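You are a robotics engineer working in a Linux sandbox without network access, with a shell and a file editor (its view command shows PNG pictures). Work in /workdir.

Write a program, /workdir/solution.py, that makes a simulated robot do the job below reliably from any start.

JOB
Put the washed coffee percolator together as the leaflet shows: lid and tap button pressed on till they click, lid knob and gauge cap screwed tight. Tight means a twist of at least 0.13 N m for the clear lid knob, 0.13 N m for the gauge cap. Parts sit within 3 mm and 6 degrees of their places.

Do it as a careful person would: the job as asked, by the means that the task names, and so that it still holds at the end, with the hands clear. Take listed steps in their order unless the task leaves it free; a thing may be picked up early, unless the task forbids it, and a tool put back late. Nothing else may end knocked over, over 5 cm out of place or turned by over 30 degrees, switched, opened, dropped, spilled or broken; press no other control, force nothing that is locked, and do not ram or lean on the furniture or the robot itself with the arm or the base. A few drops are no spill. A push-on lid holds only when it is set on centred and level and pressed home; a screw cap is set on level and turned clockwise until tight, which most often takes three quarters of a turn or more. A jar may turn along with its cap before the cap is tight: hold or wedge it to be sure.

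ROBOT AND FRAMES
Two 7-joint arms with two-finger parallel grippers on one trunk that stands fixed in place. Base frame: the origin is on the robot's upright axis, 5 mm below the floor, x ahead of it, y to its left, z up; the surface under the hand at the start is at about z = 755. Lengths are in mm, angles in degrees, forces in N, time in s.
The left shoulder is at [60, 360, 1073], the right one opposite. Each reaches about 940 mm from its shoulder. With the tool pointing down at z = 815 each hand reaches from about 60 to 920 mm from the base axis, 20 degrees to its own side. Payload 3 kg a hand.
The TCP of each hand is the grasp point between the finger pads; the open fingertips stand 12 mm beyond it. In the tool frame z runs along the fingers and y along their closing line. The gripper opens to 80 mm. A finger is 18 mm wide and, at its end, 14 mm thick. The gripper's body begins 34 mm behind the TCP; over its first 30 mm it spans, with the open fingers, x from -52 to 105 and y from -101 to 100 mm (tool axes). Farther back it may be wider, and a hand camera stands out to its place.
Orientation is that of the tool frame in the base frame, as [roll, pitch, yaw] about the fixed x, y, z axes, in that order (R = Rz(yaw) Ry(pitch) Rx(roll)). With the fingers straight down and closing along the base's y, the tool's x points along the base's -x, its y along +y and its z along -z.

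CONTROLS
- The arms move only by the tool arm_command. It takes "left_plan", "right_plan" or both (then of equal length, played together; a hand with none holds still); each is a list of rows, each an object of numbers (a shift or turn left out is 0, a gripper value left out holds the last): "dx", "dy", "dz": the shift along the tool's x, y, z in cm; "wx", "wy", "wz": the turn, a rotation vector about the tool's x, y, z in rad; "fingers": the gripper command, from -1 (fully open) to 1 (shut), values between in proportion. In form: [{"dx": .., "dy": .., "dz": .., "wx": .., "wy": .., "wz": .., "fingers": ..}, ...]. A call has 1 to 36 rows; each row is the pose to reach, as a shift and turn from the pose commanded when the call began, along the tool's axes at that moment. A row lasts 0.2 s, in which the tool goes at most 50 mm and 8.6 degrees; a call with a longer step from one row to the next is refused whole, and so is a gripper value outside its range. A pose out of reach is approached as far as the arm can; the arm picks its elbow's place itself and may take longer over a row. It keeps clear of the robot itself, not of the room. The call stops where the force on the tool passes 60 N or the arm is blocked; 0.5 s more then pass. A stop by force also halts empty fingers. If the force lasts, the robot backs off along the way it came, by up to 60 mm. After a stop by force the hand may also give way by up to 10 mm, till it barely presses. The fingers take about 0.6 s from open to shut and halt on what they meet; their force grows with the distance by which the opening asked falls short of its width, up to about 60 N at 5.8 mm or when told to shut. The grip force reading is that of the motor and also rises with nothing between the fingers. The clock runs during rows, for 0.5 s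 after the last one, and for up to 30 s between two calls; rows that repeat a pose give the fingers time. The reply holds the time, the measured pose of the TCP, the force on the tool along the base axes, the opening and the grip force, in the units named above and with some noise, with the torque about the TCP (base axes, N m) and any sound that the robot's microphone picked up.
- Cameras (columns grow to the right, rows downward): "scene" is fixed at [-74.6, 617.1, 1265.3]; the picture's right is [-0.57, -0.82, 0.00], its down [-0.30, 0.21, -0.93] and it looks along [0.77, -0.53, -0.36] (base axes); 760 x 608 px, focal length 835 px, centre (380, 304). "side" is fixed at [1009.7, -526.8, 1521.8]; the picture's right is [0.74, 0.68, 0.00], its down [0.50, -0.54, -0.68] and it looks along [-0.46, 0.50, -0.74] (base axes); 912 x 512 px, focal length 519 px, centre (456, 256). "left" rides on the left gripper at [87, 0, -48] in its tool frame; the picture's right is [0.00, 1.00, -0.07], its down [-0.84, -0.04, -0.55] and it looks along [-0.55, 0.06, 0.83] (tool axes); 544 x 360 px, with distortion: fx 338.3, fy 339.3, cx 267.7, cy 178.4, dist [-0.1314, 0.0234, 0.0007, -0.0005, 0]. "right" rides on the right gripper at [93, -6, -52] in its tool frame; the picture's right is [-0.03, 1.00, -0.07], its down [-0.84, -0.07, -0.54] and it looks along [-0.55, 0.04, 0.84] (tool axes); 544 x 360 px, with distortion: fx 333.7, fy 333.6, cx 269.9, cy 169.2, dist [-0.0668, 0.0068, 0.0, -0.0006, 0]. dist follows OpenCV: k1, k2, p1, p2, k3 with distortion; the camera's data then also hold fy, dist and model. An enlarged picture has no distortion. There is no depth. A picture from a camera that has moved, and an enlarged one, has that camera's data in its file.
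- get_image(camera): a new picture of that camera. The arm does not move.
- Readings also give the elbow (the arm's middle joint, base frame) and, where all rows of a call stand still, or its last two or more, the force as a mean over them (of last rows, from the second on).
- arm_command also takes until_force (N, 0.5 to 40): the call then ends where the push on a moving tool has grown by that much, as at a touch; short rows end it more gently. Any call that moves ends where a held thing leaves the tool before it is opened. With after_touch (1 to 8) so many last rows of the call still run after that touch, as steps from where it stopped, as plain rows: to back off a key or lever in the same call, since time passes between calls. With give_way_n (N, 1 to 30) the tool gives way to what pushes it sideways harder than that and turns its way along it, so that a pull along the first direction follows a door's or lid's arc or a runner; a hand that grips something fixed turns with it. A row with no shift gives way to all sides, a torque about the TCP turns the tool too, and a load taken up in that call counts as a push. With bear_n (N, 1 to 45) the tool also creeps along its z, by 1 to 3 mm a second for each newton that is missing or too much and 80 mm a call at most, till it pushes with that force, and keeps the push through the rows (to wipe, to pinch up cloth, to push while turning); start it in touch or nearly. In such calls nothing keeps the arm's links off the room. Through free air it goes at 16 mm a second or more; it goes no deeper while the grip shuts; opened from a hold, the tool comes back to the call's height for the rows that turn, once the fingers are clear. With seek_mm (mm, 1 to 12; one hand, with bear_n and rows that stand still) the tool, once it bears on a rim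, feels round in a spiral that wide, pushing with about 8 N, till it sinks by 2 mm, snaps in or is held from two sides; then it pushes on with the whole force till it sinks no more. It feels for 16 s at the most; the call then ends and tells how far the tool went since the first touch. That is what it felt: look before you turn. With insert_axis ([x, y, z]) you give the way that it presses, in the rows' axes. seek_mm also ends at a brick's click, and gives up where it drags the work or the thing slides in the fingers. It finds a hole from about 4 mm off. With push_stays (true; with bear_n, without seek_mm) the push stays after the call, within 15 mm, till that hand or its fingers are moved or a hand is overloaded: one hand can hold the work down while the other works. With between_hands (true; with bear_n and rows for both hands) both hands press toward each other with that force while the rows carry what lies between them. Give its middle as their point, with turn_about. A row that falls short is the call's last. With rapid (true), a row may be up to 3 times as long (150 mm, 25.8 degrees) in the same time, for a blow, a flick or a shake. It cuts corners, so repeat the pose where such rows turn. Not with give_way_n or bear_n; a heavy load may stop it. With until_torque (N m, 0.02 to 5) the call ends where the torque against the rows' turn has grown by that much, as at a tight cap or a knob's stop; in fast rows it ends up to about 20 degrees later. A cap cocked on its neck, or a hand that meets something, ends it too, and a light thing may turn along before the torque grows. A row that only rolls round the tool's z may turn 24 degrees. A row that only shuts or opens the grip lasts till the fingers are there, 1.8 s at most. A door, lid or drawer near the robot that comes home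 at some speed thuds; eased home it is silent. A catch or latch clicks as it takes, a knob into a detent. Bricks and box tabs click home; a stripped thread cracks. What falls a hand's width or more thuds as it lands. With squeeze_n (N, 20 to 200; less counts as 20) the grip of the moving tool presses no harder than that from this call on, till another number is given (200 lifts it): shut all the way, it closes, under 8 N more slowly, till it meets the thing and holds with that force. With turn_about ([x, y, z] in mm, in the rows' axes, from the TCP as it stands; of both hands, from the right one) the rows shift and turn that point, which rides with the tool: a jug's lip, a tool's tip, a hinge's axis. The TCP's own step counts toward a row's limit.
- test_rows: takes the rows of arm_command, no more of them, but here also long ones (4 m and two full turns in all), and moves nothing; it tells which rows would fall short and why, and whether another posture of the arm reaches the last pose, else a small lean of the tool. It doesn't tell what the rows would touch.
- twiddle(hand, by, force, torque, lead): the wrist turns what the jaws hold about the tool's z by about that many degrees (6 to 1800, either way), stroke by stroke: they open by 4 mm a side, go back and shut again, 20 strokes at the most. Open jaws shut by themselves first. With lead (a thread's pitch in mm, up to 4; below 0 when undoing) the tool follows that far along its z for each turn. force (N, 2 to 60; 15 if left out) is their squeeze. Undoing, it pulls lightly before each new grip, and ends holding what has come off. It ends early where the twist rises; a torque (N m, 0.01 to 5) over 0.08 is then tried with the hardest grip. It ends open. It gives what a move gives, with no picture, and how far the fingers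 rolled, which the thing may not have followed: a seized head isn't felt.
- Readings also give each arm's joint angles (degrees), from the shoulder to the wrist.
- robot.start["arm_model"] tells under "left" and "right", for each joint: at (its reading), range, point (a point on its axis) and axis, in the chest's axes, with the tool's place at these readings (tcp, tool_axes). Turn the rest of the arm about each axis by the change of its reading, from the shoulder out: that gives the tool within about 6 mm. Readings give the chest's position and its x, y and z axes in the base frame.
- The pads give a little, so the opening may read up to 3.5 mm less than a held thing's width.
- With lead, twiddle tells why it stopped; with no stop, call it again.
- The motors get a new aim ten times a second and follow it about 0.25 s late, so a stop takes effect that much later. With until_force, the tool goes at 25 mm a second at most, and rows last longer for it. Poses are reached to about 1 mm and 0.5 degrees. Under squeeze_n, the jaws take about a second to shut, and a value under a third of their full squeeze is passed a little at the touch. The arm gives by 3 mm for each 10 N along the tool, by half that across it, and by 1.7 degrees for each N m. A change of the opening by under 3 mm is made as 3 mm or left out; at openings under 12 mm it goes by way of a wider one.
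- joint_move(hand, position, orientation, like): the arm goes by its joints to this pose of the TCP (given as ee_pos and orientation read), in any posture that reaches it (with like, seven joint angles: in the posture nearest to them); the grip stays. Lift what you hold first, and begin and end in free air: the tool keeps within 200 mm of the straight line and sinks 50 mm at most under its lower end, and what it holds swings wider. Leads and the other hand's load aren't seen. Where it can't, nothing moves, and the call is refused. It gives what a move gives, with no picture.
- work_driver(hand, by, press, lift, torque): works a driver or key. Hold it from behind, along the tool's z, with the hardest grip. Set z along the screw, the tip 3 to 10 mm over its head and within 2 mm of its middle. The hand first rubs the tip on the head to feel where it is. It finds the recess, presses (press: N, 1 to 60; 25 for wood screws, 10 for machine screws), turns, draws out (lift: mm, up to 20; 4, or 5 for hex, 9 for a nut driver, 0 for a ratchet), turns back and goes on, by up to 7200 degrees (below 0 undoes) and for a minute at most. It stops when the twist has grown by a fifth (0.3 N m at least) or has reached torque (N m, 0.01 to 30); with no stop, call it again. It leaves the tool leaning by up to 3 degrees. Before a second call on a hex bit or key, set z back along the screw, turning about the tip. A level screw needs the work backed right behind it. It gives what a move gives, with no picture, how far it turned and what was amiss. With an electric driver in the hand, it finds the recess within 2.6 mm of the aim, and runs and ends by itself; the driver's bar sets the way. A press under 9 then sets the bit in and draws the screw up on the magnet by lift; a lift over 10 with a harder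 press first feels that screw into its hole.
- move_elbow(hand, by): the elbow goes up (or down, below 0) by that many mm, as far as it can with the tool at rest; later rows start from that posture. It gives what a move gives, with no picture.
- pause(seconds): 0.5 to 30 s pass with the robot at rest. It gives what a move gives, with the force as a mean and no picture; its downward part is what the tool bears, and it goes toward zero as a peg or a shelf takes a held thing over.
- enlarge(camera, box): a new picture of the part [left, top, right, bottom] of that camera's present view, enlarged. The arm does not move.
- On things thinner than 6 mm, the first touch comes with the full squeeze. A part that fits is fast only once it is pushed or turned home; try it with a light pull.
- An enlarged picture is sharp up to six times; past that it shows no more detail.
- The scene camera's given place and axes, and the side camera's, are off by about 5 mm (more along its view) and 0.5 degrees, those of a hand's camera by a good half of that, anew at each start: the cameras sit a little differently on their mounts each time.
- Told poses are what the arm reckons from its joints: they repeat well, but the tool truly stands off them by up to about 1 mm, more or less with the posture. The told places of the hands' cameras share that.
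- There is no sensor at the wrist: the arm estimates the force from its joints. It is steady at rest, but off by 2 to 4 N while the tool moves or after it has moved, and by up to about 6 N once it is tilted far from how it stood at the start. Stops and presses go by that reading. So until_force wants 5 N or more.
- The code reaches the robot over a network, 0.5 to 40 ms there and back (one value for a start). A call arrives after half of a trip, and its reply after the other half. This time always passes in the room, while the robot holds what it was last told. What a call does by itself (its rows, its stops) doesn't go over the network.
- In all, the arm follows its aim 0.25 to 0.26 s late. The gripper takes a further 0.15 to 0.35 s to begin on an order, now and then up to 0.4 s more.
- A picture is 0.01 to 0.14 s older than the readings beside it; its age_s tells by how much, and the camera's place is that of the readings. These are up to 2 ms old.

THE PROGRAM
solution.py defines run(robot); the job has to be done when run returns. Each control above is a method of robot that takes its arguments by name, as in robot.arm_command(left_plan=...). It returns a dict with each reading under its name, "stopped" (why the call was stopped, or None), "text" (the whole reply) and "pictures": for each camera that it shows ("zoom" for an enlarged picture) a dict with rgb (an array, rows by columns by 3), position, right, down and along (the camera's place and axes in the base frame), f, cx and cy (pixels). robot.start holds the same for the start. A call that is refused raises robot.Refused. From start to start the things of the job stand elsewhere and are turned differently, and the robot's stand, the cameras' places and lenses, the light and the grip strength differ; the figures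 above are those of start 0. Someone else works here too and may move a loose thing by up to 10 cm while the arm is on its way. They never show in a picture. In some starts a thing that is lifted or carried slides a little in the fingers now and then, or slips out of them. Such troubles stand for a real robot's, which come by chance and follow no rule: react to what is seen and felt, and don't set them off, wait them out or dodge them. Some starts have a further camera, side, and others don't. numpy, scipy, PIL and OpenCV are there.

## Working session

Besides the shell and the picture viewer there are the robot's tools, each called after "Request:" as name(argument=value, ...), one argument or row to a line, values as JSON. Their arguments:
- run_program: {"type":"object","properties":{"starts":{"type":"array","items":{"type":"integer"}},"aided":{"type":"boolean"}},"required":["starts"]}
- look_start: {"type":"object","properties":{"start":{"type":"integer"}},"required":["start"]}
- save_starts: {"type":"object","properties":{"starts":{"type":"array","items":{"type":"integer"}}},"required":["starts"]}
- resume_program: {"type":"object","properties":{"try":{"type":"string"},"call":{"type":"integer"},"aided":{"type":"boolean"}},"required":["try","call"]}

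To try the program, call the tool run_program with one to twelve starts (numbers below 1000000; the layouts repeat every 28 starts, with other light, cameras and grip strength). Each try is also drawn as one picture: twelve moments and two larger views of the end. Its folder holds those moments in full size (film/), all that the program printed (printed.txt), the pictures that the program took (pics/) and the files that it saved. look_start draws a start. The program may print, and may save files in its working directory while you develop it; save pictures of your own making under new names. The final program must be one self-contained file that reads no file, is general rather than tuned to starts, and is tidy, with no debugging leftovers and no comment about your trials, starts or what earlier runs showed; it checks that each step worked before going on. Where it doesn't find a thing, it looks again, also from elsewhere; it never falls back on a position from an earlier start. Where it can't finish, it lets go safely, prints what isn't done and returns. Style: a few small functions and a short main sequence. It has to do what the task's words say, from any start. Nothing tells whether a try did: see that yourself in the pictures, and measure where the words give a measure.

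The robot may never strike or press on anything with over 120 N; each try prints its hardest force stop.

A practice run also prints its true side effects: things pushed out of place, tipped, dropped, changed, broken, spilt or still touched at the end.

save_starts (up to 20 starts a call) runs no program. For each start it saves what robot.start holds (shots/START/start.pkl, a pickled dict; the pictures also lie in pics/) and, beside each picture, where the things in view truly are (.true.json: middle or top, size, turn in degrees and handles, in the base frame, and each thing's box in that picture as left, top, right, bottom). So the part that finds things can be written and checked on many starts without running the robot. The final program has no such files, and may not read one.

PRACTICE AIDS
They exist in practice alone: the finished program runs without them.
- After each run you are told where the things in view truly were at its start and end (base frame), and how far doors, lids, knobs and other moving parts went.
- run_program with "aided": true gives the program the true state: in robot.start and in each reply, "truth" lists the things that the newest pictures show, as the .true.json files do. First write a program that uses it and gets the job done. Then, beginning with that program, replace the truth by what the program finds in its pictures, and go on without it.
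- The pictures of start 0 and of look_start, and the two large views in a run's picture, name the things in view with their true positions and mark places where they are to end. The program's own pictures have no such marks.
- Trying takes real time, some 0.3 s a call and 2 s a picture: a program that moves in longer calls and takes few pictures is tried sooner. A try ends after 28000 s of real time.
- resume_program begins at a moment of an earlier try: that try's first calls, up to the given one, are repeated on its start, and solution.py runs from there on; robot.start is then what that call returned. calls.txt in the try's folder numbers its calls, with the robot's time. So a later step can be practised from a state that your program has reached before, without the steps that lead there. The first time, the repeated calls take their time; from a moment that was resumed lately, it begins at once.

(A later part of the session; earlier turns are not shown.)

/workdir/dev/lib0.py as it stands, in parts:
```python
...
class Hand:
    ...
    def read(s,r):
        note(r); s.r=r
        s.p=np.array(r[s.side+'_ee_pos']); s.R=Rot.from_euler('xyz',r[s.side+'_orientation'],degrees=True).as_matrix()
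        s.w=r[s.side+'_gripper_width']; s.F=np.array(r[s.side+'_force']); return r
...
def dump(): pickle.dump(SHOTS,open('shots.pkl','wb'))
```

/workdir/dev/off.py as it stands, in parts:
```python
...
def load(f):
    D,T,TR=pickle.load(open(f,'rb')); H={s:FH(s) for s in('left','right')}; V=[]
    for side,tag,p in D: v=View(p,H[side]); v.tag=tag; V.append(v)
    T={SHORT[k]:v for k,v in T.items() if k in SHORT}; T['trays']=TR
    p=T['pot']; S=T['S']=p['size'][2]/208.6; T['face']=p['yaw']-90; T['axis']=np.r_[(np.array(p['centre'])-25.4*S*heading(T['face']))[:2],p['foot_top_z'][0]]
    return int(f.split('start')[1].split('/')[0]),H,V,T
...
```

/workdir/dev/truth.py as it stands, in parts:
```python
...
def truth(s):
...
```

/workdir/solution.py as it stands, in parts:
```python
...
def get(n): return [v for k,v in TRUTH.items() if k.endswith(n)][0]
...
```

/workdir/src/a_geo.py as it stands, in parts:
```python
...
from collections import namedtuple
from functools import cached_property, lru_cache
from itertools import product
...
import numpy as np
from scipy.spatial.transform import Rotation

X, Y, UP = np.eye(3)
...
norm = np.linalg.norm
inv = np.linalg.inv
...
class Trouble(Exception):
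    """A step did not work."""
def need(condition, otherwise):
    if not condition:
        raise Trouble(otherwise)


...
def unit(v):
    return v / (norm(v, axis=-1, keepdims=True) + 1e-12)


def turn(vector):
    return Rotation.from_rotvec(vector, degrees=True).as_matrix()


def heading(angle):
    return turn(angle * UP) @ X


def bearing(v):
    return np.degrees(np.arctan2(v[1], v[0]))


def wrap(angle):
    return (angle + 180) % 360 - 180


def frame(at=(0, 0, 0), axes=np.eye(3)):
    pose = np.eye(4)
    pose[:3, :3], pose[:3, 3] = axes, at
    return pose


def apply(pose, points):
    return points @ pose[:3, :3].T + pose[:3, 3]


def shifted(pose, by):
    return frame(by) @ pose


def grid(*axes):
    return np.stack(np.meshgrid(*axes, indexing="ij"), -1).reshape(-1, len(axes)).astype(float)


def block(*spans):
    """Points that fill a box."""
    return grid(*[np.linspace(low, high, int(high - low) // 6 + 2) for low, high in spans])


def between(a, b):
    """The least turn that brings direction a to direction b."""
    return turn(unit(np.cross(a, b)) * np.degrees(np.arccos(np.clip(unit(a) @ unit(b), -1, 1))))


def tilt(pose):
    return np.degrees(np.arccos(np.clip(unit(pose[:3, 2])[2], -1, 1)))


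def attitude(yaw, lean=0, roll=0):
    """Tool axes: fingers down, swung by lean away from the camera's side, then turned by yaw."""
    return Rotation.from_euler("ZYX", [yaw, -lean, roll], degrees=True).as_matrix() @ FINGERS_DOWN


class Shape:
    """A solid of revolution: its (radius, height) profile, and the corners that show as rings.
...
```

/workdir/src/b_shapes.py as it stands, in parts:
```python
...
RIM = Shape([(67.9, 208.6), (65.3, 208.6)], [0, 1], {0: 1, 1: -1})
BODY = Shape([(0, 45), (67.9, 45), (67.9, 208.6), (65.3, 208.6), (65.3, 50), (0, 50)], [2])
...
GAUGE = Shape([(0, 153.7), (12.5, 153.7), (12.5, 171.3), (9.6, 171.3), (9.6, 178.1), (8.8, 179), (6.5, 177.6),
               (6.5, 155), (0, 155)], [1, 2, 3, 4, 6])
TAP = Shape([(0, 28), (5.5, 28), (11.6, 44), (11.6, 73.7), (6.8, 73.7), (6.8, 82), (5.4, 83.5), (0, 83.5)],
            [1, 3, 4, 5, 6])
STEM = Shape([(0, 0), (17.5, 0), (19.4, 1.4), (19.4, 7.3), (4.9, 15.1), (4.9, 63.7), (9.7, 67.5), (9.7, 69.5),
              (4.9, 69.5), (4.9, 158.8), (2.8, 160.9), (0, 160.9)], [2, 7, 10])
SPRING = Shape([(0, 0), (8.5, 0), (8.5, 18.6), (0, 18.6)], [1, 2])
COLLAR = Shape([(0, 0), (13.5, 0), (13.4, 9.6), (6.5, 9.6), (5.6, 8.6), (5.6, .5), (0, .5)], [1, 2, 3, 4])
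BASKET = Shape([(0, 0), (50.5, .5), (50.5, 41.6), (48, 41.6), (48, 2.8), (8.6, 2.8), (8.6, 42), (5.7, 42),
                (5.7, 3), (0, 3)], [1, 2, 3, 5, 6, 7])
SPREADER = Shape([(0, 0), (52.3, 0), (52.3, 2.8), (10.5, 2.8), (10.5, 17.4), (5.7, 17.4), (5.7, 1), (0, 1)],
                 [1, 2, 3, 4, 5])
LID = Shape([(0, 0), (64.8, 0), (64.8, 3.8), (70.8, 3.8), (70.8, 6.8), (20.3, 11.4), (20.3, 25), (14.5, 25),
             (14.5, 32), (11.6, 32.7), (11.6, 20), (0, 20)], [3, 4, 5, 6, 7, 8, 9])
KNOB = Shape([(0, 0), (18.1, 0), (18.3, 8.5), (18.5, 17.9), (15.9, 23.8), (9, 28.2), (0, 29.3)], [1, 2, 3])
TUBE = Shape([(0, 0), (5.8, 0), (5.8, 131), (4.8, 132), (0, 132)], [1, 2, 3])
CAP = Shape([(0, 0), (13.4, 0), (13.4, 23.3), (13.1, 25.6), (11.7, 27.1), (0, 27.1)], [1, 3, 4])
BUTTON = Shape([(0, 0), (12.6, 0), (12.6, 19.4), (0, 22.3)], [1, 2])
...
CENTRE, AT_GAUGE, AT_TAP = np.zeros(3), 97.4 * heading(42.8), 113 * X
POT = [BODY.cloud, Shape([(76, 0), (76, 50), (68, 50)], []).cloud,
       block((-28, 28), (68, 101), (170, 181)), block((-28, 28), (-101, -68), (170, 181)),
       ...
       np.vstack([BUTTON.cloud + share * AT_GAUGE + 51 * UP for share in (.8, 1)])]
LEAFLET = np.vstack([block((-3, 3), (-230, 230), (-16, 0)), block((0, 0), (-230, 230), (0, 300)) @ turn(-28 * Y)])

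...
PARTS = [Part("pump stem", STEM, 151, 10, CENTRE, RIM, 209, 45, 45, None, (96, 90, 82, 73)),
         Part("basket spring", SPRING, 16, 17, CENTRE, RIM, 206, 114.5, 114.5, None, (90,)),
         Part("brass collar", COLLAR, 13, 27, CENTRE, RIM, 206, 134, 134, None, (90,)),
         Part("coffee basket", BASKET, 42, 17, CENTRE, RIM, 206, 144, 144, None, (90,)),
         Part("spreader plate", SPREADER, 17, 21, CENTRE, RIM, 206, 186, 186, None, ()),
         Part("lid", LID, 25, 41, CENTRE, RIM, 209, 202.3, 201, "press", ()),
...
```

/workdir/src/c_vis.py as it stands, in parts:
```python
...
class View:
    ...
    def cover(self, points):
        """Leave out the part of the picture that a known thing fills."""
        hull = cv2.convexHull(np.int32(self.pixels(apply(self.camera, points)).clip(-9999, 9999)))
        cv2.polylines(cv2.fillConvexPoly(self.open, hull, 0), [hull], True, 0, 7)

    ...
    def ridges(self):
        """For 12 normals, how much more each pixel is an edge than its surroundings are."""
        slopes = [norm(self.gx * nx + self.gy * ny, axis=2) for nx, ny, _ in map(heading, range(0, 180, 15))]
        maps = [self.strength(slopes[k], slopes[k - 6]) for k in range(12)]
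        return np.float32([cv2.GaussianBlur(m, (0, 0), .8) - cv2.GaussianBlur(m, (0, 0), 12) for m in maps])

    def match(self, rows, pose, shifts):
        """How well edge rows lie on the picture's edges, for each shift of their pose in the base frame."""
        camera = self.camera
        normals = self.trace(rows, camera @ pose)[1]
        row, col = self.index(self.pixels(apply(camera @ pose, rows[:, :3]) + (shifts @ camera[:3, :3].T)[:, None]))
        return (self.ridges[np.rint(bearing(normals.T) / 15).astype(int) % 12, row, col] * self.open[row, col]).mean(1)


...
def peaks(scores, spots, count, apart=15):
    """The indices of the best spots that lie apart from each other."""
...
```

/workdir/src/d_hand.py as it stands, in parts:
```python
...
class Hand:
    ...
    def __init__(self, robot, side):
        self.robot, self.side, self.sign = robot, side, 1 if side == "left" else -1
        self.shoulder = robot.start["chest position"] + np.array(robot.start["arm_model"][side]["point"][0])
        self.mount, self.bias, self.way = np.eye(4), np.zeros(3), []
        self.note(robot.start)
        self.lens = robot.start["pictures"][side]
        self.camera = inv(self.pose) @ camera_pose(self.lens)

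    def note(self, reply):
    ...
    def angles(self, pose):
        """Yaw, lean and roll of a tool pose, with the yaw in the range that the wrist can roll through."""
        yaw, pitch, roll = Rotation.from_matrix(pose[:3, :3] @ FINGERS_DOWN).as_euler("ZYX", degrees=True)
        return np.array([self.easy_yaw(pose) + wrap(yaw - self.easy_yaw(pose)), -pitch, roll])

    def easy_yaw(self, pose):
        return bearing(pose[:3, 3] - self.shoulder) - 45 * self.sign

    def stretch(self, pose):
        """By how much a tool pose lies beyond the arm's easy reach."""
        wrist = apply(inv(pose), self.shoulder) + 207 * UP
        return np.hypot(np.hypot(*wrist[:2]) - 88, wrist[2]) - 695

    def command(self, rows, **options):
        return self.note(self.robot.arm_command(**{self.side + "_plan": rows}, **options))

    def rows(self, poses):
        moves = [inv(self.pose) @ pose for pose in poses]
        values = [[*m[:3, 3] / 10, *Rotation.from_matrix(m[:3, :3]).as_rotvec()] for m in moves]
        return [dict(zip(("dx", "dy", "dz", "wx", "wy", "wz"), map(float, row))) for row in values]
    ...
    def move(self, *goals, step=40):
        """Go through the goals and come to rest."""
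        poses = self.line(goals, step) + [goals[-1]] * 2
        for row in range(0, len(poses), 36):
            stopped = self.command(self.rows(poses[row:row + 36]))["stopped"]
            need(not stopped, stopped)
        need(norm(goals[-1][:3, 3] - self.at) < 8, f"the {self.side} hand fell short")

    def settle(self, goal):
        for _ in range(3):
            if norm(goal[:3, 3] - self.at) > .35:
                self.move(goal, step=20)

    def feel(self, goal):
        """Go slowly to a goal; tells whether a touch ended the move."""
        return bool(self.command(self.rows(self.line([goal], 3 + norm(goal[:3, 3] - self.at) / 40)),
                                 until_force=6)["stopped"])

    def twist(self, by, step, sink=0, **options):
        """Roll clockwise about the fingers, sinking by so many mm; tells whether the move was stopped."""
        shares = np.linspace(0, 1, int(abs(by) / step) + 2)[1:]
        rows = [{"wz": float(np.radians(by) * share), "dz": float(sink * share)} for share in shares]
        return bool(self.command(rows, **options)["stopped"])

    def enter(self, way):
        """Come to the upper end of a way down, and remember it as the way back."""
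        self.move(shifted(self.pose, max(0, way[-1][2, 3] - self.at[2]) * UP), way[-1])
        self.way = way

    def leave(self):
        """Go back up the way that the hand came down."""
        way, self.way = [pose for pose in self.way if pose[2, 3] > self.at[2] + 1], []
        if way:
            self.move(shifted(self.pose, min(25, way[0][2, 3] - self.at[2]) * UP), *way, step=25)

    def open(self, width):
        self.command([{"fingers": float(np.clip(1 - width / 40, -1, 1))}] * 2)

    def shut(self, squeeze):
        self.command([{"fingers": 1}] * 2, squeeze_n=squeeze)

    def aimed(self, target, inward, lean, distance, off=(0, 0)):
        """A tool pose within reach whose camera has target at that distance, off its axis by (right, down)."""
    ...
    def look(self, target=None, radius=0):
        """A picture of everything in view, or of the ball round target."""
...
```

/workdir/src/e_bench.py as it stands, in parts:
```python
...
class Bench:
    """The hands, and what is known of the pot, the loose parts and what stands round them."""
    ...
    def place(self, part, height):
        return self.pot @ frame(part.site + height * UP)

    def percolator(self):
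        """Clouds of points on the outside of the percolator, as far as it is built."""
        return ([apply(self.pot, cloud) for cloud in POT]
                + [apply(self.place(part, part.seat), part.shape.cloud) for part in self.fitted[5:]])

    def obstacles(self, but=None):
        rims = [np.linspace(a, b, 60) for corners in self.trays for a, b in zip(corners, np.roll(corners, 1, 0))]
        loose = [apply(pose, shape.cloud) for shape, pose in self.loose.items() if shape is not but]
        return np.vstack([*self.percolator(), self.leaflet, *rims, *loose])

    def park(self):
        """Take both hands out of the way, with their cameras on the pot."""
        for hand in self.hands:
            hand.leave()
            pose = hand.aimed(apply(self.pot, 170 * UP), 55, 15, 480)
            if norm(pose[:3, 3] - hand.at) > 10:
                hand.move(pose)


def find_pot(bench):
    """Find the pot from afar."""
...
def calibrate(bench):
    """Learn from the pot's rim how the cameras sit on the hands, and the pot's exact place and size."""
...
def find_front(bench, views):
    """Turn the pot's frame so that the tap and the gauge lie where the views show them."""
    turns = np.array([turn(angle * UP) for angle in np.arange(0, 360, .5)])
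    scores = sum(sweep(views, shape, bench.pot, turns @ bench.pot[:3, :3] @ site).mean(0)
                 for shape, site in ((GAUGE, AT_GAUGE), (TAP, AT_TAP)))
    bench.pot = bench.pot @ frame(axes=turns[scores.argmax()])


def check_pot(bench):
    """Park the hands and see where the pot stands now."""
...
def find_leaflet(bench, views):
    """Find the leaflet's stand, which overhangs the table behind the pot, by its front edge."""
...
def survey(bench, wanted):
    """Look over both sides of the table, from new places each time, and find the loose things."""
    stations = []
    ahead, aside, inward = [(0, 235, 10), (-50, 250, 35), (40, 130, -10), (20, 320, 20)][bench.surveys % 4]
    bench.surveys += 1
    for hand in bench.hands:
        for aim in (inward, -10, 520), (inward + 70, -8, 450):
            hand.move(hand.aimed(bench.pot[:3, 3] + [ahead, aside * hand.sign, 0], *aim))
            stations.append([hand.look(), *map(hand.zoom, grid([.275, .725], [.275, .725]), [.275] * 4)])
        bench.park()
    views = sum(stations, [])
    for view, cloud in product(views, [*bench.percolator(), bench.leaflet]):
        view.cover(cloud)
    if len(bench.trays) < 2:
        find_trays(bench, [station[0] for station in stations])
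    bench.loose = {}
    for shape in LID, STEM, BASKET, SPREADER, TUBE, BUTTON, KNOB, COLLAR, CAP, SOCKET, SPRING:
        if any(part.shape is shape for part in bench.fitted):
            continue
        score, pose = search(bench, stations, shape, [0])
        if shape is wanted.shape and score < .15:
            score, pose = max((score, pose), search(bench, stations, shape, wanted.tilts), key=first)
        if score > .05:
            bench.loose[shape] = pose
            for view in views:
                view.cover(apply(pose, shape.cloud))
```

```bash
cd /workdir && cat > src/f_plan.py <<'E'


# ------------------------------------------------------------------ planning

# Opposite corners of boxes in the tool frame: the gripper's body, camera, wrist and plug, and a shut finger.
GRIPPER = np.array([[(-52, -101, -100), (32, 101, -34)], [(32, -30, -100), (106, 30, -48)],
                    [(-50, -50, -300), (50, 50, -100)], [(0, 0, -145), (75, 75, -105)]])
FINGER = np.array([[(-9.5, 0, -4), (9.5, 14, 12)], [(-10, 0, -34), (10, 22, -4)]])
SLOPES = np.array([(0, 0, 1), (-.25, 0, 1), (-.6, 0, 1), (0, .3, 1), (0, -.3, 1)])
PLAY, HOVER = 14, 30
Plan = namedtuple("Plan", "risk hand way")


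def droop(lean, along, across):
    """How far below the grasp point a corner of the leaning tool lies."""
    return along * np.cos(np.radians(lean)) + across * abs(np.sin(np.radians(lean)))


def around(pose, held):
    """Tool poses all round a part's axis, with the part at pose and, in the tool's frame, at held."""
    return [pose @ frame(axes=turn(angle * UP)) @ inv(held) for angle in range(0, 360, 15)]


def grasps(bench, part, pose, lean):
    height = max(part.grip * bench.scale, droop(lean, 12, 9.5) + 1.5)
    return around(pose, inv(frame(height * UP, attitude(180, lean))) @ frame(axes=bench.scale * np.eye(3)))


def strain(hand, pose):
    """How near a tool pose comes to the arm's limits; about 1 at them."""
    yaw, lean, roll = hand.angles(pose)
    wound = (yaw - hand.easy_yaw(pose)) / 150
    return (np.exp(min(hand.stretch(pose) - 10, 99) / 6) + wound ** 10 + .1 * wound ** 2
            + abs(lean) / 300 + (lean / 72) ** 12 + (roll / 30) ** 2)


def plan(bench, hand, tools, opening, load=None, rise=HOVER):
    """The safest of these tool poses, with a way from it straight up by rise and then on into free air.

    load is the shape and pose of a part that is in the fingers on that way.
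    """
    shape, pose = load or (None, None)
    points = bench.obstacles(but=shape)
    points = np.float32(points[norm((points - tools[0][:3, 3])[:, :2], axis=1) < 260].T)
    finger = FINGER + opening / 2 * Y
    boxes = np.vstack([GRIPPER, finger, finger * [1, -1, 1]])
    middles, halves = boxes.mean(1), np.float32(abs(boxes[:, 1] - boxes[:, 0]) / 2)
    summit, plans = np.vstack(bench.percolator())[:, 2].max(), []
    for tool, slope in product(tools, SLOPES):
        axes, at = tool[:3, :3], tool[:3, 3]
        drops = halves @ abs(axes[2]) - middles @ axes[2]
        lowest = min(at[2] - drops.max() - 25, apply(pose, shape.cloud)[:, 2].min() if load else np.inf)
        lifts = rise * UP + np.linspace(0, max(summit + 25 - lowest - rise, 2) * slope, 7)
        way = [tool, shifted(tool, lifts[0]), shifted(tool, lifts[-1])]
        risk = max(strain(hand, way[0]), strain(hand, way[2])) + .1 * norm(slope[:2])
        gaps = [at[2] - drops[:4].max() - bench.pot[2, 3] - 3]
        if risk < 9:
            centres = np.float32(((at + np.vstack([0 * UP, lifts])) @ axes)[:, None] + middles)
            x, y, z = (abs(row - centres[..., k, None]) - halves[:, k, None]
                       for k, row in enumerate(np.float32(axes.T) @ points))
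            clear = np.maximum(np.maximum(x, y), z).min((1, 2))
            gaps += [clear[0], clear[1:].min()]
            if load and tilt(pose) < 30:
                x, y, z = points[:, None] - np.float32(apply(pose, shape.middle) + lifts).T[..., None]
                gaps.append(np.maximum(np.hypot(x, y) - shape.radius, abs(z) - shape.height / 2).min())
        plans.append(Plan(risk + 1e4 * (risk >= 9) + np.exp(-np.clip(gaps, -20, None) / 4).sum(), hand, way))
    return min(plans, key=first)


def plan_insertion(bench, hand, part, held):
    """The way down to where a held part rests, or to where the gripper's body nears the pot's rim."""
    pose = bench.place(part, part.rest - 3)
    tool = pose @ inv(held)
    if part.mark is not TAP:
        short = apply(bench.pot, RIM.middle)[2] + 6 + droop(hand.angles(tool)[1], -34, 32) - tool[2, 3]
        pose = shifted(pose, max(short, 0) * UP)
    return plan(bench, hand, around(pose, held), part.width + PLAY, (part.shape, pose),
                bench.place(part, part.mouth + 25)[2, 3] - pose[2, 3])


def plan_setting_down(bench, hand, part, held):
    """The way down to a free place on a tray where a held part can stand."""
    need(bench.trays, "no tray is to be seen")
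    shares = grid(*[np.linspace(.1, .9, 25)] * 2)
    spots = np.vstack([a + shares @ [b - a, d - a] for a, b, _, d in bench.trays]) - 7 * UP
    room = KDTree(bench.obstacles(but=part.shape)[:, :2]).query(spots[:, :2])[0]
    best = peaks(room - 50 * ((spots[:, 1] - bench.pot[1, 3]) * hand.sign < 0), spots, 3, 60)
    poses = [frame(spot, bench.pot[:3, :3]) for spot in spots[best]]
    return min((plan(bench, hand, around(pose, held), part.width + PLAY, (part.shape, pose)) for pose in poses),
               key=first)


def plan_pick(bench, part, choices, plan_next):
    """The hand and the grasp, out of lists of choices, that are safest both for picking and for what follows."""
    pose, plans = bench.loose[part.shape], []
    picks = [plan(bench, hand, tools, part.width + PLAY, (part.shape, pose))
             for hand, tools in product(bench.hands, choices)]
    for risk, hand, way in sorted(picks, key=first):
        if not plans or risk < min(map(first, plans)):
            plans.append(Plan(risk + plan_next(bench, hand, part, inv(way[0]) @ pose).risk, hand, way))
    best = min(plans, key=first)
    need(best.risk < 15, f"the {part.name} cannot be reached safely")
    return best
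E
cat > src/g_work.py <<'E'


# ------------------------------------------------------------------ handling

def close_up(hand, shape, pose):
    return hand.look(apply(pose, shape.middle), max(55, shape.radius + 20))


def take_hold(hand, way, part, pose, squeeze):
    """Come down on a part, looking for it on the way, and grip it. Returns its pose in the tool's frame."""
    hand.open(part.width + PLAY)
    hand.enter(way)
    climb, views = (way[2] - way[1])[:3, 3], []
    for height in 65, 0:
        hand.move(shifted(way[1], climb * min(1, height / climb[2])), step=30)
        views.append(close_up(hand, part.shape, pose))
    seen, found = fit(views, part.shape, pose, [3, 3, 2, 2, 2])
    need(found.mean() > .3, f"the {part.name} is not where it was seen")
    tool = seen @ inv(pose) @ way[0]
    hand.move(shifted(tool, (HOVER - 3) * UP))
    touched = hand.feel(tool)
    need(hand.at[2] < tool[2, 3] + 2, f"something is in the way of the {part.name}")
    hand.settle(shifted(tool, 2 * touched * UP))
    hand.shut(squeeze)
    need(abs(hand.width + 1.5 - part.width) < 5, f"the fingers missed the {part.name}")
    held = inv(hand.pose) @ seen
    return shifted(held, -held[1, 3] * Y)


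def pick(bench, part, choices, plan_next, squeeze):
    _, hand, way = plan_pick(bench, part, choices, plan_next)
    hand.load = part, take_hold(hand, way, part, bench.loose[part.shape], squeeze)
    del bench.loose[part.shape]
    hand.leave()
    return hand


def see_load(hand):
    """See how the part sits in the fingers now. Returns its pose."""
    part, held = hand.load
    need(hand.width > part.width - 7, f"the {part.name} slipped out")
    pose = hand.pose @ held
    views = [close_up(hand, part.shape, pose)]
    swung = [hand.pose @ frame(axes=turn(angle * Y)) @ held for angle in (0, -5, 5, -10, 10)]
    fits = [fit(views, part.shape, start, [1.2, .3, 3, .5, 2], about=hand.pose) for start in swung]
    pose, found = fits[np.argmax([found[0] + .05 * (k == 0) for k, (_, found) in enumerate(fits)])]
    need(found[0] > .2, f"the {part.name} has shifted in the fingers")
    hand.load = part, inv(hand.pose) @ pose
    return pose


def upright_at(hand, base):
    """The tool pose at which the part in the fingers stands upright on the point base."""
    pose = hand.pose @ hand.load[1]
    return frame(base, between(pose[:3, 2], UP)) @ frame(-pose[:3, 3]) @ hand.pose


def release(hand):
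    hand.load = None
    hand.open(hand.width + 12)
    hand.leave()


def set_down(bench, hand):
    """Stand the part in the fingers on a tray."""
    part, held = hand.load
    way = plan_setting_down(bench, hand, part, held).way
    pose = way[0] @ held
    hand.enter(way)
    hand.move(way[1], step=30)
    with suppress(Trouble):
        see_load(hand)
    hand.move(upright_at(hand, pose[:3, 3] + 15 * UP))
    hand.feel(upright_at(hand, pose[:3, 3] - 3 * UP))
    bench.loose[part.shape] = pose
    release(hand)


def stand_up(bench, part):
    """Take a part that has fallen over with leaning fingers, swing it upright and set it down."""
    pose, choices = bench.loose[part.shape], []
    floor = apply(pose, part.shape.cloud)[:, 2].min()
    for back, flip, lean in product((20, 35, 50), (0, 180), (-45, -35, -25, 24)):
        point = apply(pose, max(part.shape.height - back, part.shape.height / 2) * UP)
        point[2] = max(point[2] - 8, floor + 1.5) + droop(lean, 12, 9.5)
        choices.append([frame(point, attitude(bearing(pose[:3, 2]) + flip, lean))])
    set_down(bench, pick(bench, part, choices, plan_setting_down, 60))


def insert(bench, part):
    """Fetch a part that stands upright and put it on or into the pot."""
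    choices = [grasps(bench, part, bench.loose[part.shape], lean) for lean in (0, 12, 23, 34)]
    hand = pick(bench, part, choices, plan_insertion, 40)
    way = plan_insertion(bench, hand, *hand.load).way
    end = (way[0] @ hand.load[1])[2, 3]
    hand.enter(way)
    for nudge in 0, 0, 1.5, -1.5:
        hand.move(way[1], step=30)
        pose, site = see_load(hand), bench.place(part, 0)
        view = close_up(hand, part.mark, site)
        view.cover(apply(pose, part.shape.cloud))
        site, found = fit([view], part.mark, site, [1.5, 1.5, 0])
        need(found[0] > .25, f"the place for the {part.name} does not show")
        aim = site[:3, 3] * [1, 1, 0] + nudge * heading(hand.angles(hand.pose)[0])
        hand.settle(upright_at(hand, aim + bench.place(part, part.mouth + 5)[2, 3] * UP))
        goal = upright_at(hand, aim + end * UP)
        hand.feel(shifted(goal, max(0, way[0][2, 3] - 3 - goal[2, 3]) * UP))
        if (hand.pose @ hand.load[1])[2, 3] < end + 6:
            return release(hand)
    raise Trouble(f"the {part.name} does not go on")


def steady(bench, hand):
    """Hold the pot by the handle on the hand's side."""
    outward = -hand.sign * unit(bench.pot[:3, 1])
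    point = apply(bench.pot, 176 * UP) + 92 * bench.scale * outward
    way = plan(bench, hand, [frame(point, attitude(bearing(-outward), lean)) for lean in (52, 60)], 74).way
    hand.open(74)
    hand.enter(way)
    hand.move(way[1], step=30)
    need(not hand.feel(way[0]), "something is in the way of the pot's handle")
    hand.settle(way[0])
    hand.shut(40)
    need(hand.width > 40, "the fingers missed the pot's handle")


def screw(hand, stroke):
    """Turn what the fingers hold, stroke by stroke, till it resists twice running with well over the twist asked."""
    for _ in range(1800 // stroke):
        start = hand.angles(hand.pose)[0]
        if hand.twist(stroke, 18, stroke * .007, until_torque=.3) and hand.twist(10, 2, until_torque=.3):
            return
        hand.open(hand.width + 11)
        hand.twist(hand.angles(hand.pose)[0] - start, 22)
        hand.shut(50)
    raise Trouble("the thread does not get tight")


def press(hand):
    """Push what the fingers hold straight down, firmly."""
    hand.command([{}] * 15, bear_n=45, insert_axis=(-hand.pose[2, :3]).tolist())


def fasten(bench, part):
    """Press or screw home a part that has been set on, while the other hand steadies the pot."""
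    pose, screwed = bench.place(part, part.rest), part.fastening == "screw"
    stroke = screwed * (60 if part.mark is GAUGE else 180)
    tools = [tool for lean in ([0] if screwed else [0, 23, 34]) for tool in grasps(bench, part, pose, lean)]
    tools = tools[:1] if part.mark is GAUGE else tools
    _, hand, way = min((plan(bench, hand, tools, part.width + PLAY) for hand in bench.hands), key=first)
    helper, = (other for other in bench.hands if other is not hand)
    if part.shape is not LID:
        steady(bench, helper)
    take_hold(hand, [tool @ frame(axes=turn(-stroke / 2 * UP)) for tool in way], part, pose, 50)
    if screwed:
        screw(hand, stroke)
    else:
        press(hand)
    release(hand)
    release(helper)


def turn_pot(bench):
    """Turn the pot by its rim, in short arcs, till its tap faces the robot."""
    for _ in range(8):
        off = wrap(180 - bearing(bench.pot[:3, 0]))
        if abs(off) < 30:
            return
        arc = [bench.pot @ frame(axes=turn(angle * UP)) @ inv(bench.pot)
               for angle in np.linspace(0, np.clip(off, -85, 85), 24)]
        plans = []
        for hand, side, lean in product(bench.hands, (-1, 1), (0, 20)):
            held = inv(frame(apply(bench.pot, 203 * UP) + 66.6 * bench.scale * side * Y, attitude(0, lean))) @ bench.pot
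            tools = sorted(around(bench.pot, held), key=lambda tool: sum(strain(hand, a @ tool) for a in arc[::4]))
            risk, _, way = plan(bench, hand, tools[:1], 24)
            plans.append(Plan(risk + plan(bench, hand, [arc[-1] @ tools[0]], 24).risk, hand, way))
        _, hand, way = min(plans, key=first)
        hand.open(24)
        hand.enter(way)
        need(not hand.feel(way[0]), "something is in the way of the pot's rim")
        hand.shut(50)
        hand.way = [arc[-1] @ pose for pose in way]
        hand.move(*[step @ way[0] for step in arc])
        release(hand)
        check_pot(bench)
    raise Trouble("the pot does not turn")


# ------------------------------------------------------------------ the job

def shows_at(bench, part, height):
    """Whether a part is seen in its place at that height, by one hand's camera or else the other's."""
    pose = bench.place(part, height)
    middle = apply(pose, part.shape.middle)
    for hand in sorted(bench.hands, key=lambda hand: norm(hand.at - middle)):
        bench.park(but=hand)
        hand.move(hand.aimed(middle, 30, *((-10, 250) if part.mark is RIM else (5, 450 - height))))
        seen, found = fit([close_up(hand, part.shape, pose)], part.shape, pose, [1, 1, 2])
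        if found[0] > .25 and norm(seen[:3, 3] - pose[:3, 3]) < 5:
            return True
    return False


def mount(bench, part, again):
    """One attempt at a step of the leaflet."""
    check_pot(bench)
    turn_pot(bench)
    if not (again and any(shows_at(bench, part, height) for height in {part.rest, part.seat})):
        if again or part.shape not in bench.loose:
            survey(bench, part)
        need(part.shape in bench.loose, f"the {part.name} is not to be seen")
        if tilt(bench.loose[part.shape]) > 30:
            stand_up(bench, part)
        insert(bench, part)
    if part.fastening:
        check_pot(bench)
        fasten(bench, part)
    need(shows_at(bench, part, part.seat), f"the {part.name} does not show in its place")
    bench.fitted.append(part)


def size_up(bench, _again):
    views = find_pot(bench) + calibrate(bench)
    find_front(bench, views)
    find_leaflet(bench, views)


def let_go(bench):
    """Put down what the hands carry, and take them off the work."""
    for hand in sorted(bench.hands, key=lambda hand: -hand.at[2]):
        with suppress(Trouble):
            if hand.load and hand.width > 4:
                hand.leave()
                set_down(bench, hand)
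        with suppress(Trouble):
            release(hand)


def persist(bench, step, *arguments):
    """Do a step, and after trouble let go and try again. Tells whether it worked."""
    for attempt in range(6):
        try:
            step(bench, *arguments, attempt > 0)
            return True
        except Trouble as trouble:
            print(f"Trouble: {trouble}")
            let_go(bench)
    return False


def run(robot):
    bench = Bench(robot)
    if persist(bench, size_up) and all(persist(bench, mount, part) for part in PARTS):
        print("The percolator is put together.")
    else:
        print("Not done:", ", ".join(part.name for part in PARTS[len(bench.fitted):]))
E
python3 - <<'E'
p='/workdir/src/a_geo.py'; s=open(p).read()
s=s.replace("from functools","from contextlib import suppress\nfrom functools").replace("from scipy.spatial.transform","from scipy.spatial import KDTree\nfrom scipy.spatial.transform")
open(p,'w').write(s)
p='/workdir/src/b_shapes.py'; s=open(p).read()
s=s.replace("POT = [BODY.cloud, Shape([(76, 0), (76, 50), (68, 50)], []).cloud,","POT = [Shape([(76, 0), (76, 50), (68, 50), (68, 208.6), (65, 208.6)], []).cloud,")
s=s.replace("LEAFLET = np.vstack([block((-3, 3), (-230, 230), (-16, 0)), block((0, 0), (-230, 230), (0, 300)) @ turn(-28 * Y)])","LEAFLET = grid([0], range(-230, 231, 10), range(-16, 330, 8))\nLEAFLET[:, 0] = .53 * LEAFLET[:, 2].clip(0)")
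open(p,'w').write(s)
p='/workdir/src/c_vis.py'; s=open(p).read()
s=s.replace("return np.float32([cv2.GaussianBlur(m","return np.float16([cv2.GaussianBlur(m").replace('''        return (self.ridges[np.rint(bearing(normals.T) / 15).astype(int) % 12, row, col] * self.open[row, col]).mean(1)''','''        ridges = np.float32(self.ridges[np.rint(bearing(normals.T) / 15).astype(int) % 12, row, col])
        return (ridges * self.open[row, col]).mean(1)''')
open(p,'w').write(s)
p='/workdir/src/d_hand.py'; s=open(p).read()
s=s.replace("self.mount, self.bias, self.way = np.eye(4), np.zeros(3), []","self.mount, self.bias, self.way, self.load = np.eye(4), np.zeros(3), [], None")
s=s.replace('''        return self.note(self.robot.arm_command(**{self.side + "_plan": rows}, **options))
''','''        try:
            return self.note(self.robot.arm_command(**{self.side + "_plan": rows}, **options))
        except self.robot.Refused as refusal:
            raise Trouble(refusal) from refusal
''')
s=s.replace('"dz": float(sink * share)}','"dz": float(sink / 10 * share)}')
open(p,'w').write(s)
p='/workdir/src/e_bench.py'; s=open(p).read()
s=s.replace("self.pot @ frame(part.site + height * UP)","self.pot @ frame(part.site + height * UP, turn(bearing(part.site) * UP))")
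s=s.replace('''    def park(self):
        """Take both hands out of the way, with their cameras on the pot."""
        for hand in self.hands:
            hand.leave()
            pose = hand.aimed(apply(self.pot, 170 * UP), 55, 15, 480)
            if norm(pose[:3, 3] - hand.at) > 10:''','''    def park(self, but=None):
        """Take the hands out of the way, with their cameras on the pot."""
        for hand in sorted(self.hands, key=lambda hand: -hand.at[2]):
            pose = hand.aimed(apply(self.pot, 170 * UP), 55, 15, 480)
            if hand is not but and norm(pose[:3, 3] - hand.at) > 10:''')
s=s.replace('''    bench.surveys += 1
    for hand in bench.hands:
''','''    bench.surveys += 1
    bench.park()
    for hand in bench.hands:
''')
open(p,'w').write(s)
E
cat > dev/dbg2.py <<'E'


# ---------------- dev instrumentation
import pickle, time, sys, traceback
np.set_printoptions(precision=2, suppress=True, linewidth=200)
TRUTH={}; ST=dict(n=0,t=0,k=0,bench=None); LOG=open('log.txt','w'); FITS=open('fits.pkl','wb')
NM={LID:'percolator lid',STEM:'pump stem',BASKET:'coffee basket',SPREADER:'spreader plate',TUBE:'gauge tube',BUTTON:'tap button',KNOB:'clear lid knob',COLLAR:'brass collar',CAP:'gauge cap',SPRING:'basket spring'}
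SN={v:k for k,v in list(globals().items()) if isinstance(v,Shape)}
def log(*a): print('#%d t%.0f'%(ST['n'],ST['t']),*a,file=LOG,flush=True)
def tr(shape):
    t=TRUTH.get(NM.get(shape)); return '' if not t else 'true %s tilt %s z%s yaw %s'%(t['centre'],t.get('tilt'),t.get('foot_top_z'),t.get('yaw'))
class Spy:
    def __init__(s,robot):
        s.robot=robot; s.start=robot.start; s.Refused=robot.Refused; s.see(robot.start)
    def see(s,r):
        ST['t']=r.get('t',ST['t'])
        for t in r.get('truth') or []: TRUTH[t['name']]=t
    def __getattr__(s,name):
        def call(**k):
            r=getattr(s.robot,name)(**k); ST['n']+=1; s.see(r)
            if name=='arm_command':
                side='left' if 'left_plan' in k else 'right'; o={a:b for a,b in k.items() if 'plan' not in a and a!='insert_axis'}
                ex=[l[:130] for l in r['text'].split('\n') if not l.startswith(('left_','right_','chest','t:','stops so')) and 'joints allow' not in l]
                if o or ex: log('  ',side,o,np.array(r[side+'_ee_pos']),'yaw %.0f'%wrap(r[side+'_orientation'][2]-180),'F',r[side+'_force'],'Tz',r[side+'_ft_torque'][2],'w',r[side+'_gripper_width'],ex or '')
                if 'heard' in r['text'] and 'keys' not in ST: ST['keys']=1; log([(a,b) for a,b in r.items() if not a.startswith(('left','right','truth','text','chest'))])
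            return r
        return call
def pack(v): return dict(rgb=cv2.imencode('.png',v.rgb)[1],f=v.f,centre=v.centre,camera=v.camera,open=cv2.imencode('.png',v.open)[1],side=v.hand.side)
_fit=fit
def fit(views,shape,pose,freedom,about=None):
    p,f=_fit(views,shape,pose,freedom,about); who=sys._getframe(1).f_code.co_name
    if who=='<listcomp>': who=sys._getframe(2).f_code.co_name
    if who not in('search',):
        A=np.eye(3) if about is None else about[:3,:3]
        if who!='see_load' or ST.get('last')!=ST['n']:
            ST['last']=ST['n']; pickle.dump((ST['n'],who,SN[shape],[pack(v) for v in views],pose,freedom,about,p,f),FITS); FITS.flush()
            log(' fit',who,SN[shape],f,'d',(apply(p,shape.middle)-apply(pose,shape.middle))@A,'at',apply(p,shape.middle).round(1),'tilt %.1f'%tilt(p),tr(shape))
    return p,f
def spy(name,after):
    f=globals()[name]
    def g(*a,**k):
        r=f(*a,**k); after(r,*a); return r
    globals()[name]=g
def showplan(tag):
    def a(r,*_):
        if sys._getframe(2).f_code.co_name!='plan_pick': log(' ',tag,r.hand.side,'risk %.2f'%r.risk,r.way[0][:3,3],r.hand.angles(r.way[0]),'up',(r.way[2]-r.way[0])[:3,3].round())
    return a
for n in('plan_pick','plan_insertion','plan_setting_down'): spy(n,showplan(n))
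spy('search',lambda r,b,st,sh,ti: log(' search',SN[sh],'%.2f'%r[0],*([apply(r[1],sh.middle).round(),'tilt %.0f'%tilt(r[1])] if r[1] is not None else []),tr(sh)))
spy('see_load',lambda r,h: log(' load',h.load[1][:3,3],h.load[1][:3,2]))
def potlog(r,b,*_):
    t=TRUTH.get('coffee percolator'); log(' pot',b.pot[:3,3],'S %.3f face %.1f'%(b.scale,bearing(b.pot[:3,0])),*(['true',(np.array(t['centre'])-25.4*b.scale*heading(t['yaw']-90))[:2],t['foot_top_z'][0],wrap(t['yaw']-90)] if t else []))
spy('check_pot',potlog)
_mount=mount
def mount(b,part,again):
    log('==',part.name,'again' if again else '')
    pickle.dump(dict(pot=b.pot,leaflet=b.leaflet[[0,1,2,-1,-2,len(b.leaflet)//2]],trays=b.trays,fitted=len(b.fitted),loose={SN[k]:v for k,v in b.loose.items()},surveys=b.surveys,hands=[(h.mount,h.bias) for h in b.hands]),open('state%d.pkl'%ST['n'],'wb'))
    try: _mount(b,part,again)
    except Trouble as e: log('!! TROUBLE',e,'@',[f.name for f in traceback.extract_tb(e.__traceback__)][2:],tr(part.shape)); raise
    log(' done',tr(part.shape))
_run=run
def run(robot):
    t0=time.process_time(); _run(Spy(robot)); print('t',ST['t'],'calls',ST['n'],'cpu %.0f'%(time.process_time()-t0))
E
cat > dev/mk.sh <<'E'
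#!/bin/bash
cd /workdir; cat src/[a-z]_*.py "$@" > solution.py; python3 -m pyflakes solution.py 2>/dev/null; python3 -c "
import os;os.chdir('/tmp');exec(open('/workdir/solution.py').read())"; wc -l solution.py
E
chmod +x dev/mk.sh; dev/mk.sh dev/dbg2.py
cat > dev/t10.py <<'E'
# planner on true layouts
import sys,glob,pickle,time; sys.path.insert(0,'dev')
for f in sorted(glob.glob('src/[a-z]_*.py')): exec(open(f).read())
from truth import truth
NM={LID:'lid',STEM:'stem',BASKET:'basket',SPREADER:'spreader',TUBE:'tube',BUTTON:'button',KNOB:'knob',COLLAR:'collar',CAP:'cap',SPRING:'spring'}
class Rb: pass
def bench_of(s):
    T=truth(s); r=Rb(); r.start=pickle.load(open(f'shots/{s}/start.pkl','rb')); b=Bench(r); S=T['S']
    b.pot=frame(T['axis'],S*turn(UP*(T['face'] if abs(wrap(T['face']-180))<30 else 180))); z=T['axis'][2]
    if 'leaflet' in T: t=T['leaflet']; n=heading(t['yaw']+90); c=np.array(t['centre'])-77.5*n; c[2]=z+151; b.leaflet=apply(frame(c,turn(UP*(t['yaw']+90))),LEAFLET)
    else: b.leaflet=LEAFLET+T['axis']+[180,0,151]
    b.trays=[np.r_[t['centre'][:2],z+12]+np.array([(1,1,0),(1,-1,0),(-1,-1,0),(-1,1,0)])*np.array(t['size'])/2@turn(-UP*t['yaw']) for t in T['trays'].values()]
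    b.loose={k:frame([*T[n]['centre'][:2],T[n]['centre'][2]-S*k.height/2],S*np.eye(3)) for k,n in NM.items() if n in T and T[n]['tilt']<30}
    return b
if __name__=='__main__':
  for s in range(int(sys.argv[1]),28,2):
    b=bench_of(s); o=[]; t0=time.time()
    for part in PARTS:
        if part.shape in b.loose:
            pose=b.loose[part.shape]
            try:
                p=plan_pick(b,part,[grasps(b,part,pose,l) for l in(0,12,23,34)],plan_insertion); q=plan_insertion(b,p.hand,part,inv(p.way[0])@pose)
                o.append('%s%2.0f %.1f/%.1f'%(p.hand.side[0],abs(p.hand.angles(p.way[0])[1]),p.risk-q.risk,q.risk))
            except Trouble: o.append('   FAIL    ')
            del b.loose[part.shape]
        else: o.append('     -     ')
        b.fitted.append(part)
    print('%2d'%s,'|'.join(o),'%.0fs'%(time.time()-t0),flush=True)
E
(python3 dev/t10.py 0 > /tmp/a0 2>&1 & python3 dev/t10.py 1 > /tmp/a1 2>&1; wait); sort -n /tmp/a0 /tmp/a1
```

```text
1100 solution.py
 0 l 0 0.0/0.0|l 0 0.0/0.2|l 0 0.4/0.2|l 0 0.0/0.1|l 0 0.0/0.0|r 0 0.3/0.0|r 0 0.2/0.2|r 0 0.0/0.4|r 0 0.0/0.1|r23 0.1/0.7 20s
 1 l 0 0.0/0.0|l23 1.4/0.3|l 0 0.0/0.2|l 0 0.0/0.1|l 0 0.0/0.0|r23 0.2/0.1|l 0 0.1/0.2|r34 0.1/0.3|r 0 0.0/0.1|l23 0.1/0.6 25s
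 2 l12 0.0/0.1|l 0 0.3/0.2|l12 0.1/0.3|l 0 0.0/0.2|l12 0.0/0.1|r23 0.1/0.1|l12 0.2/0.2|r34 0.1/0.2|r 0 0.0/0.1|r23 0.1/0.5 16s
 3 r12 0.3/0.1|l12 1.5/0.3|l12 0.0/0.3|l12 0.0/0.3|l12 0.0/0.1|r 0 0.0/0.0|r 0 0.1/0.2|r34 0.1/0.3|r 0 0.0/0.1|r23 0.1/0.6 18s
 4 r12 0.3/0.1|r23 0.4/0.3|r 0 0.1/0.2|r 0 0.0/0.1|r 0 0.0/0.0|l 0 0.0/0.0|l 0 0.0/0.2|r34 0.2/0.3|l23 0.3/0.5|l23 0.1/0.6 18s
 5 l 0 0.0/0.0|r 0 0.1/0.2|l 0 0.3/0.2|l 0 0.0/0.1|l 0 0.0/0.0|r 0 0.0/0.0|r 0 0.1/0.2|r34 0.1/0.3|r 0 0.0/0.1|l23 0.3/0.6 15s
 6      -     |l 0 0.3/0.2|l12 0.1/0.3|l 0 0.0/0.1|l 0 0.0/0.0|r23 0.4/0.1|l23 0.5/0.3|r34 0.1/0.3|r 0 0.0/0.1|r23 0.1/0.7 16s
 7 r 0 0.0/0.0|r 0 0.2/0.2|r 0 0.9/0.2|r 0 0.0/0.1|r12 0.2/0.1|l 0 0.0/0.0|l 0 0.0/0.2|r34 0.2/0.3|r 0 0.0/0.1|l23 0.1/0.5 24s
 8 r 0 0.0/0.0|r 0 0.3/0.2|l 0 0.2/0.2|r 0 0.0/0.1|r23 1.3/0.2|r 0 0.0/0.0|l 0 0.0/0.2|r34 0.1/0.3|r 0 0.0/0.1|r23 0.1/0.7 19s
 9 r12 0.0/0.1|r12 1.6/0.3|r 0 0.0/0.2|r 0 0.0/0.1|l 0 0.0/0.0|l 0 0.0/0.0|l 0 0.2/0.2|l34 0.1/0.3|l 0 0.0/0.2|l23 0.2/0.6 14s
10 l 0 0.1/0.0|l 0 0.1/0.2|l 0 0.0/0.2|l 0 0.0/0.1|l 0 0.0/0.0|r12 0.1/0.1|l 0 0.0/0.2|r 0 0.0/0.4|r 0 0.0/0.1|l23 0.2/0.6 25s
11 l 0 0.0/0.0|l 0 0.1/0.2|l 0 0.1/0.2|l 0 0.0/0.1|l 0 0.0/0.0|r 0 0.0/0.0|r 0 0.0/0.2|r 0 0.0/0.4|r 0 0.1/0.1|l23 0.1/0.6 22s
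12 l23 0.2/0.3|l12 0.7/0.3|l 0 0.3/0.2|l 0 0.0/0.1|l23 0.2/0.2|r34 0.4/0.1|r 0 0.2/0.2|r34 0.1/0.2|r 0 0.0/0.1|r23 0.2/0.6 12s
13 r34 0.1/0.4|l 0 0.1/0.3|l 0 0.0/0.3|r23 0.1/0.4|r23 0.2/0.3|l12 0.1/0.1|l 0 0.0/0.2|l34 0.1/0.3|l 0 0.0/0.1|l23 0.1/0.6 10s
14 l 0 0.0/0.0|l 0 5.0/0.2|l 0 0.1/0.2|l 0 0.0/0.1|l 0 0.0/0.0|r 0 0.0/0.0|r 0 0.1/0.1|r34 0.1/0.2|r 0 0.0/0.1|r23 0.2/0.6 23s
15      -     |l23 0.5/0.3|l23 0.9/0.3|l 0 0.0/0.1|l 0 0.0/0.0|r 0 0.0/0.0|r 0 0.0/0.2|r34 0.1/0.3|r 0 0.0/0.1|l23 0.1/0.5 25s
16      -     |l12 1.5/0.3|l 0 0.2/0.2|l 0 0.0/0.1|l 0 0.0/0.0|r 0 0.0/0.0|l 0 0.0/0.1|r34 0.1/0.2|r 0 0.0/0.1|l23 0.1/0.5 16s
17 r 0 0.0/0.0|r23 0.4/0.3|r 0 0.0/0.2|r 0 0.0/0.1|r 0 0.0/0.0|r 0 0.0/0.0|l 0 0.1/0.1|r34 0.1/0.2|l23 0.2/0.6|l23 0.2/0.6 17s
18 l23 0.1/0.4|r 0 0.1/0.2|l12 0.1/0.3|l12 0.0/0.3|l34 1.1/0.4|r 0 0.0/0.0|r 0 0.0/0.2|r34 0.1/0.3|r 0 0.0/0.1|r23 0.1/0.7 15s
19 r 0 0.1/0.0|r 0 0.0/0.2|l12 0.0/0.3|r 0 0.2/0.1|l12 0.3/0.1|r 0 0.0/0.0|r 0 0.1/0.2|r34 0.1/0.3|r 0 0.0/0.1|r23 0.1/0.7 19s
20 r 0 0.1/0.0|   FAIL    |l 0 0.0/0.2|l 0 0.0/0.2|l 0 0.0/0.0|r 0 0.0/0.0|r 0 0.0/0.1|r34 0.1/0.2|r 0 0.0/0.1|l23 0.2/0.5 15s
21 l 0 0.0/0.0|r 0 0.0/0.2|r12 0.1/0.3|r 0 0.0/0.1|r 0 0.0/0.0|l 0 0.0/0.0|l 0 0.0/0.2|l 0 0.0/0.5|l 0 0.3/0.3|l23 0.1/0.6 14s
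22 r12 0.0/0.1|r 0 0.0/0.2|r12 0.1/0.3|r 0 0.0/0.1|r 0 0.0/0.0|l 0 0.0/0.0|l 0 0.0/0.2|l34 0.1/0.4|l 0 0.0/0.2|l23 0.2/0.6 20s
23 r12 0.0/0.1|r 0 0.5/0.3|l 0 0.2/0.2|l 0 0.0/0.1|l 0 0.0/0.0|l 0 0.1/0.0|l 0 0.0/0.2|l 0 0.0/0.4|l 0 0.0/0.2|l23 0.1/0.6 20s
24 l 0 0.0/0.2|l 0 0.2/0.2|l34 13.0/0.4|l 0 0.0/0.1|l23 0.1/0.2|r 0 0.0/0.0|r12 0.4/0.2|r34 0.1/0.3|r 0 0.0/0.1|r23 0.2/0.6 13s
25 l 0 0.0/0.0|r 0 0.3/0.2|l23 3.1/0.3|l 0 0.0/0.1|l 0 0.0/0.0|r 0 0.1/0.0|r 0 0.0/0.2|r34 0.1/0.3|r 0 0.0/0.1|l23 0.1/0.6 15s
26 r 0 0.0/0.1|l23 0.4/0.3|r12 0.1/0.3|r 0 0.0/0.1|r 0 0.0/0.0|l 0 0.0/0.0|l 0 0.3/0.1|l34 0.1/0.3|l 0 0.1/0.2|l23 0.1/0.5 22s
27 l23 0.1/0.4|l12 0.1/0.3|l12 0.2/0.3|l12 0.0/0.3|l34 1.4/0.4|r12 0.1/0.1|r12 0.2/0.3|r34 0.1/0.3|r 0 0.0/0.1|r23 0.1/0.7 17s
```

```bash
cd /workdir && python3 - <<'E'
p='src/f_plan.py'; s=open(p).read()
s=s.replace("+ abs(lean) / 300 +","+ (lean / 50) ** 2 +")
open(p,'w').write(s)
E
dev/mk.sh dev/dbg2.py
```

```text
1100 solution.py
```

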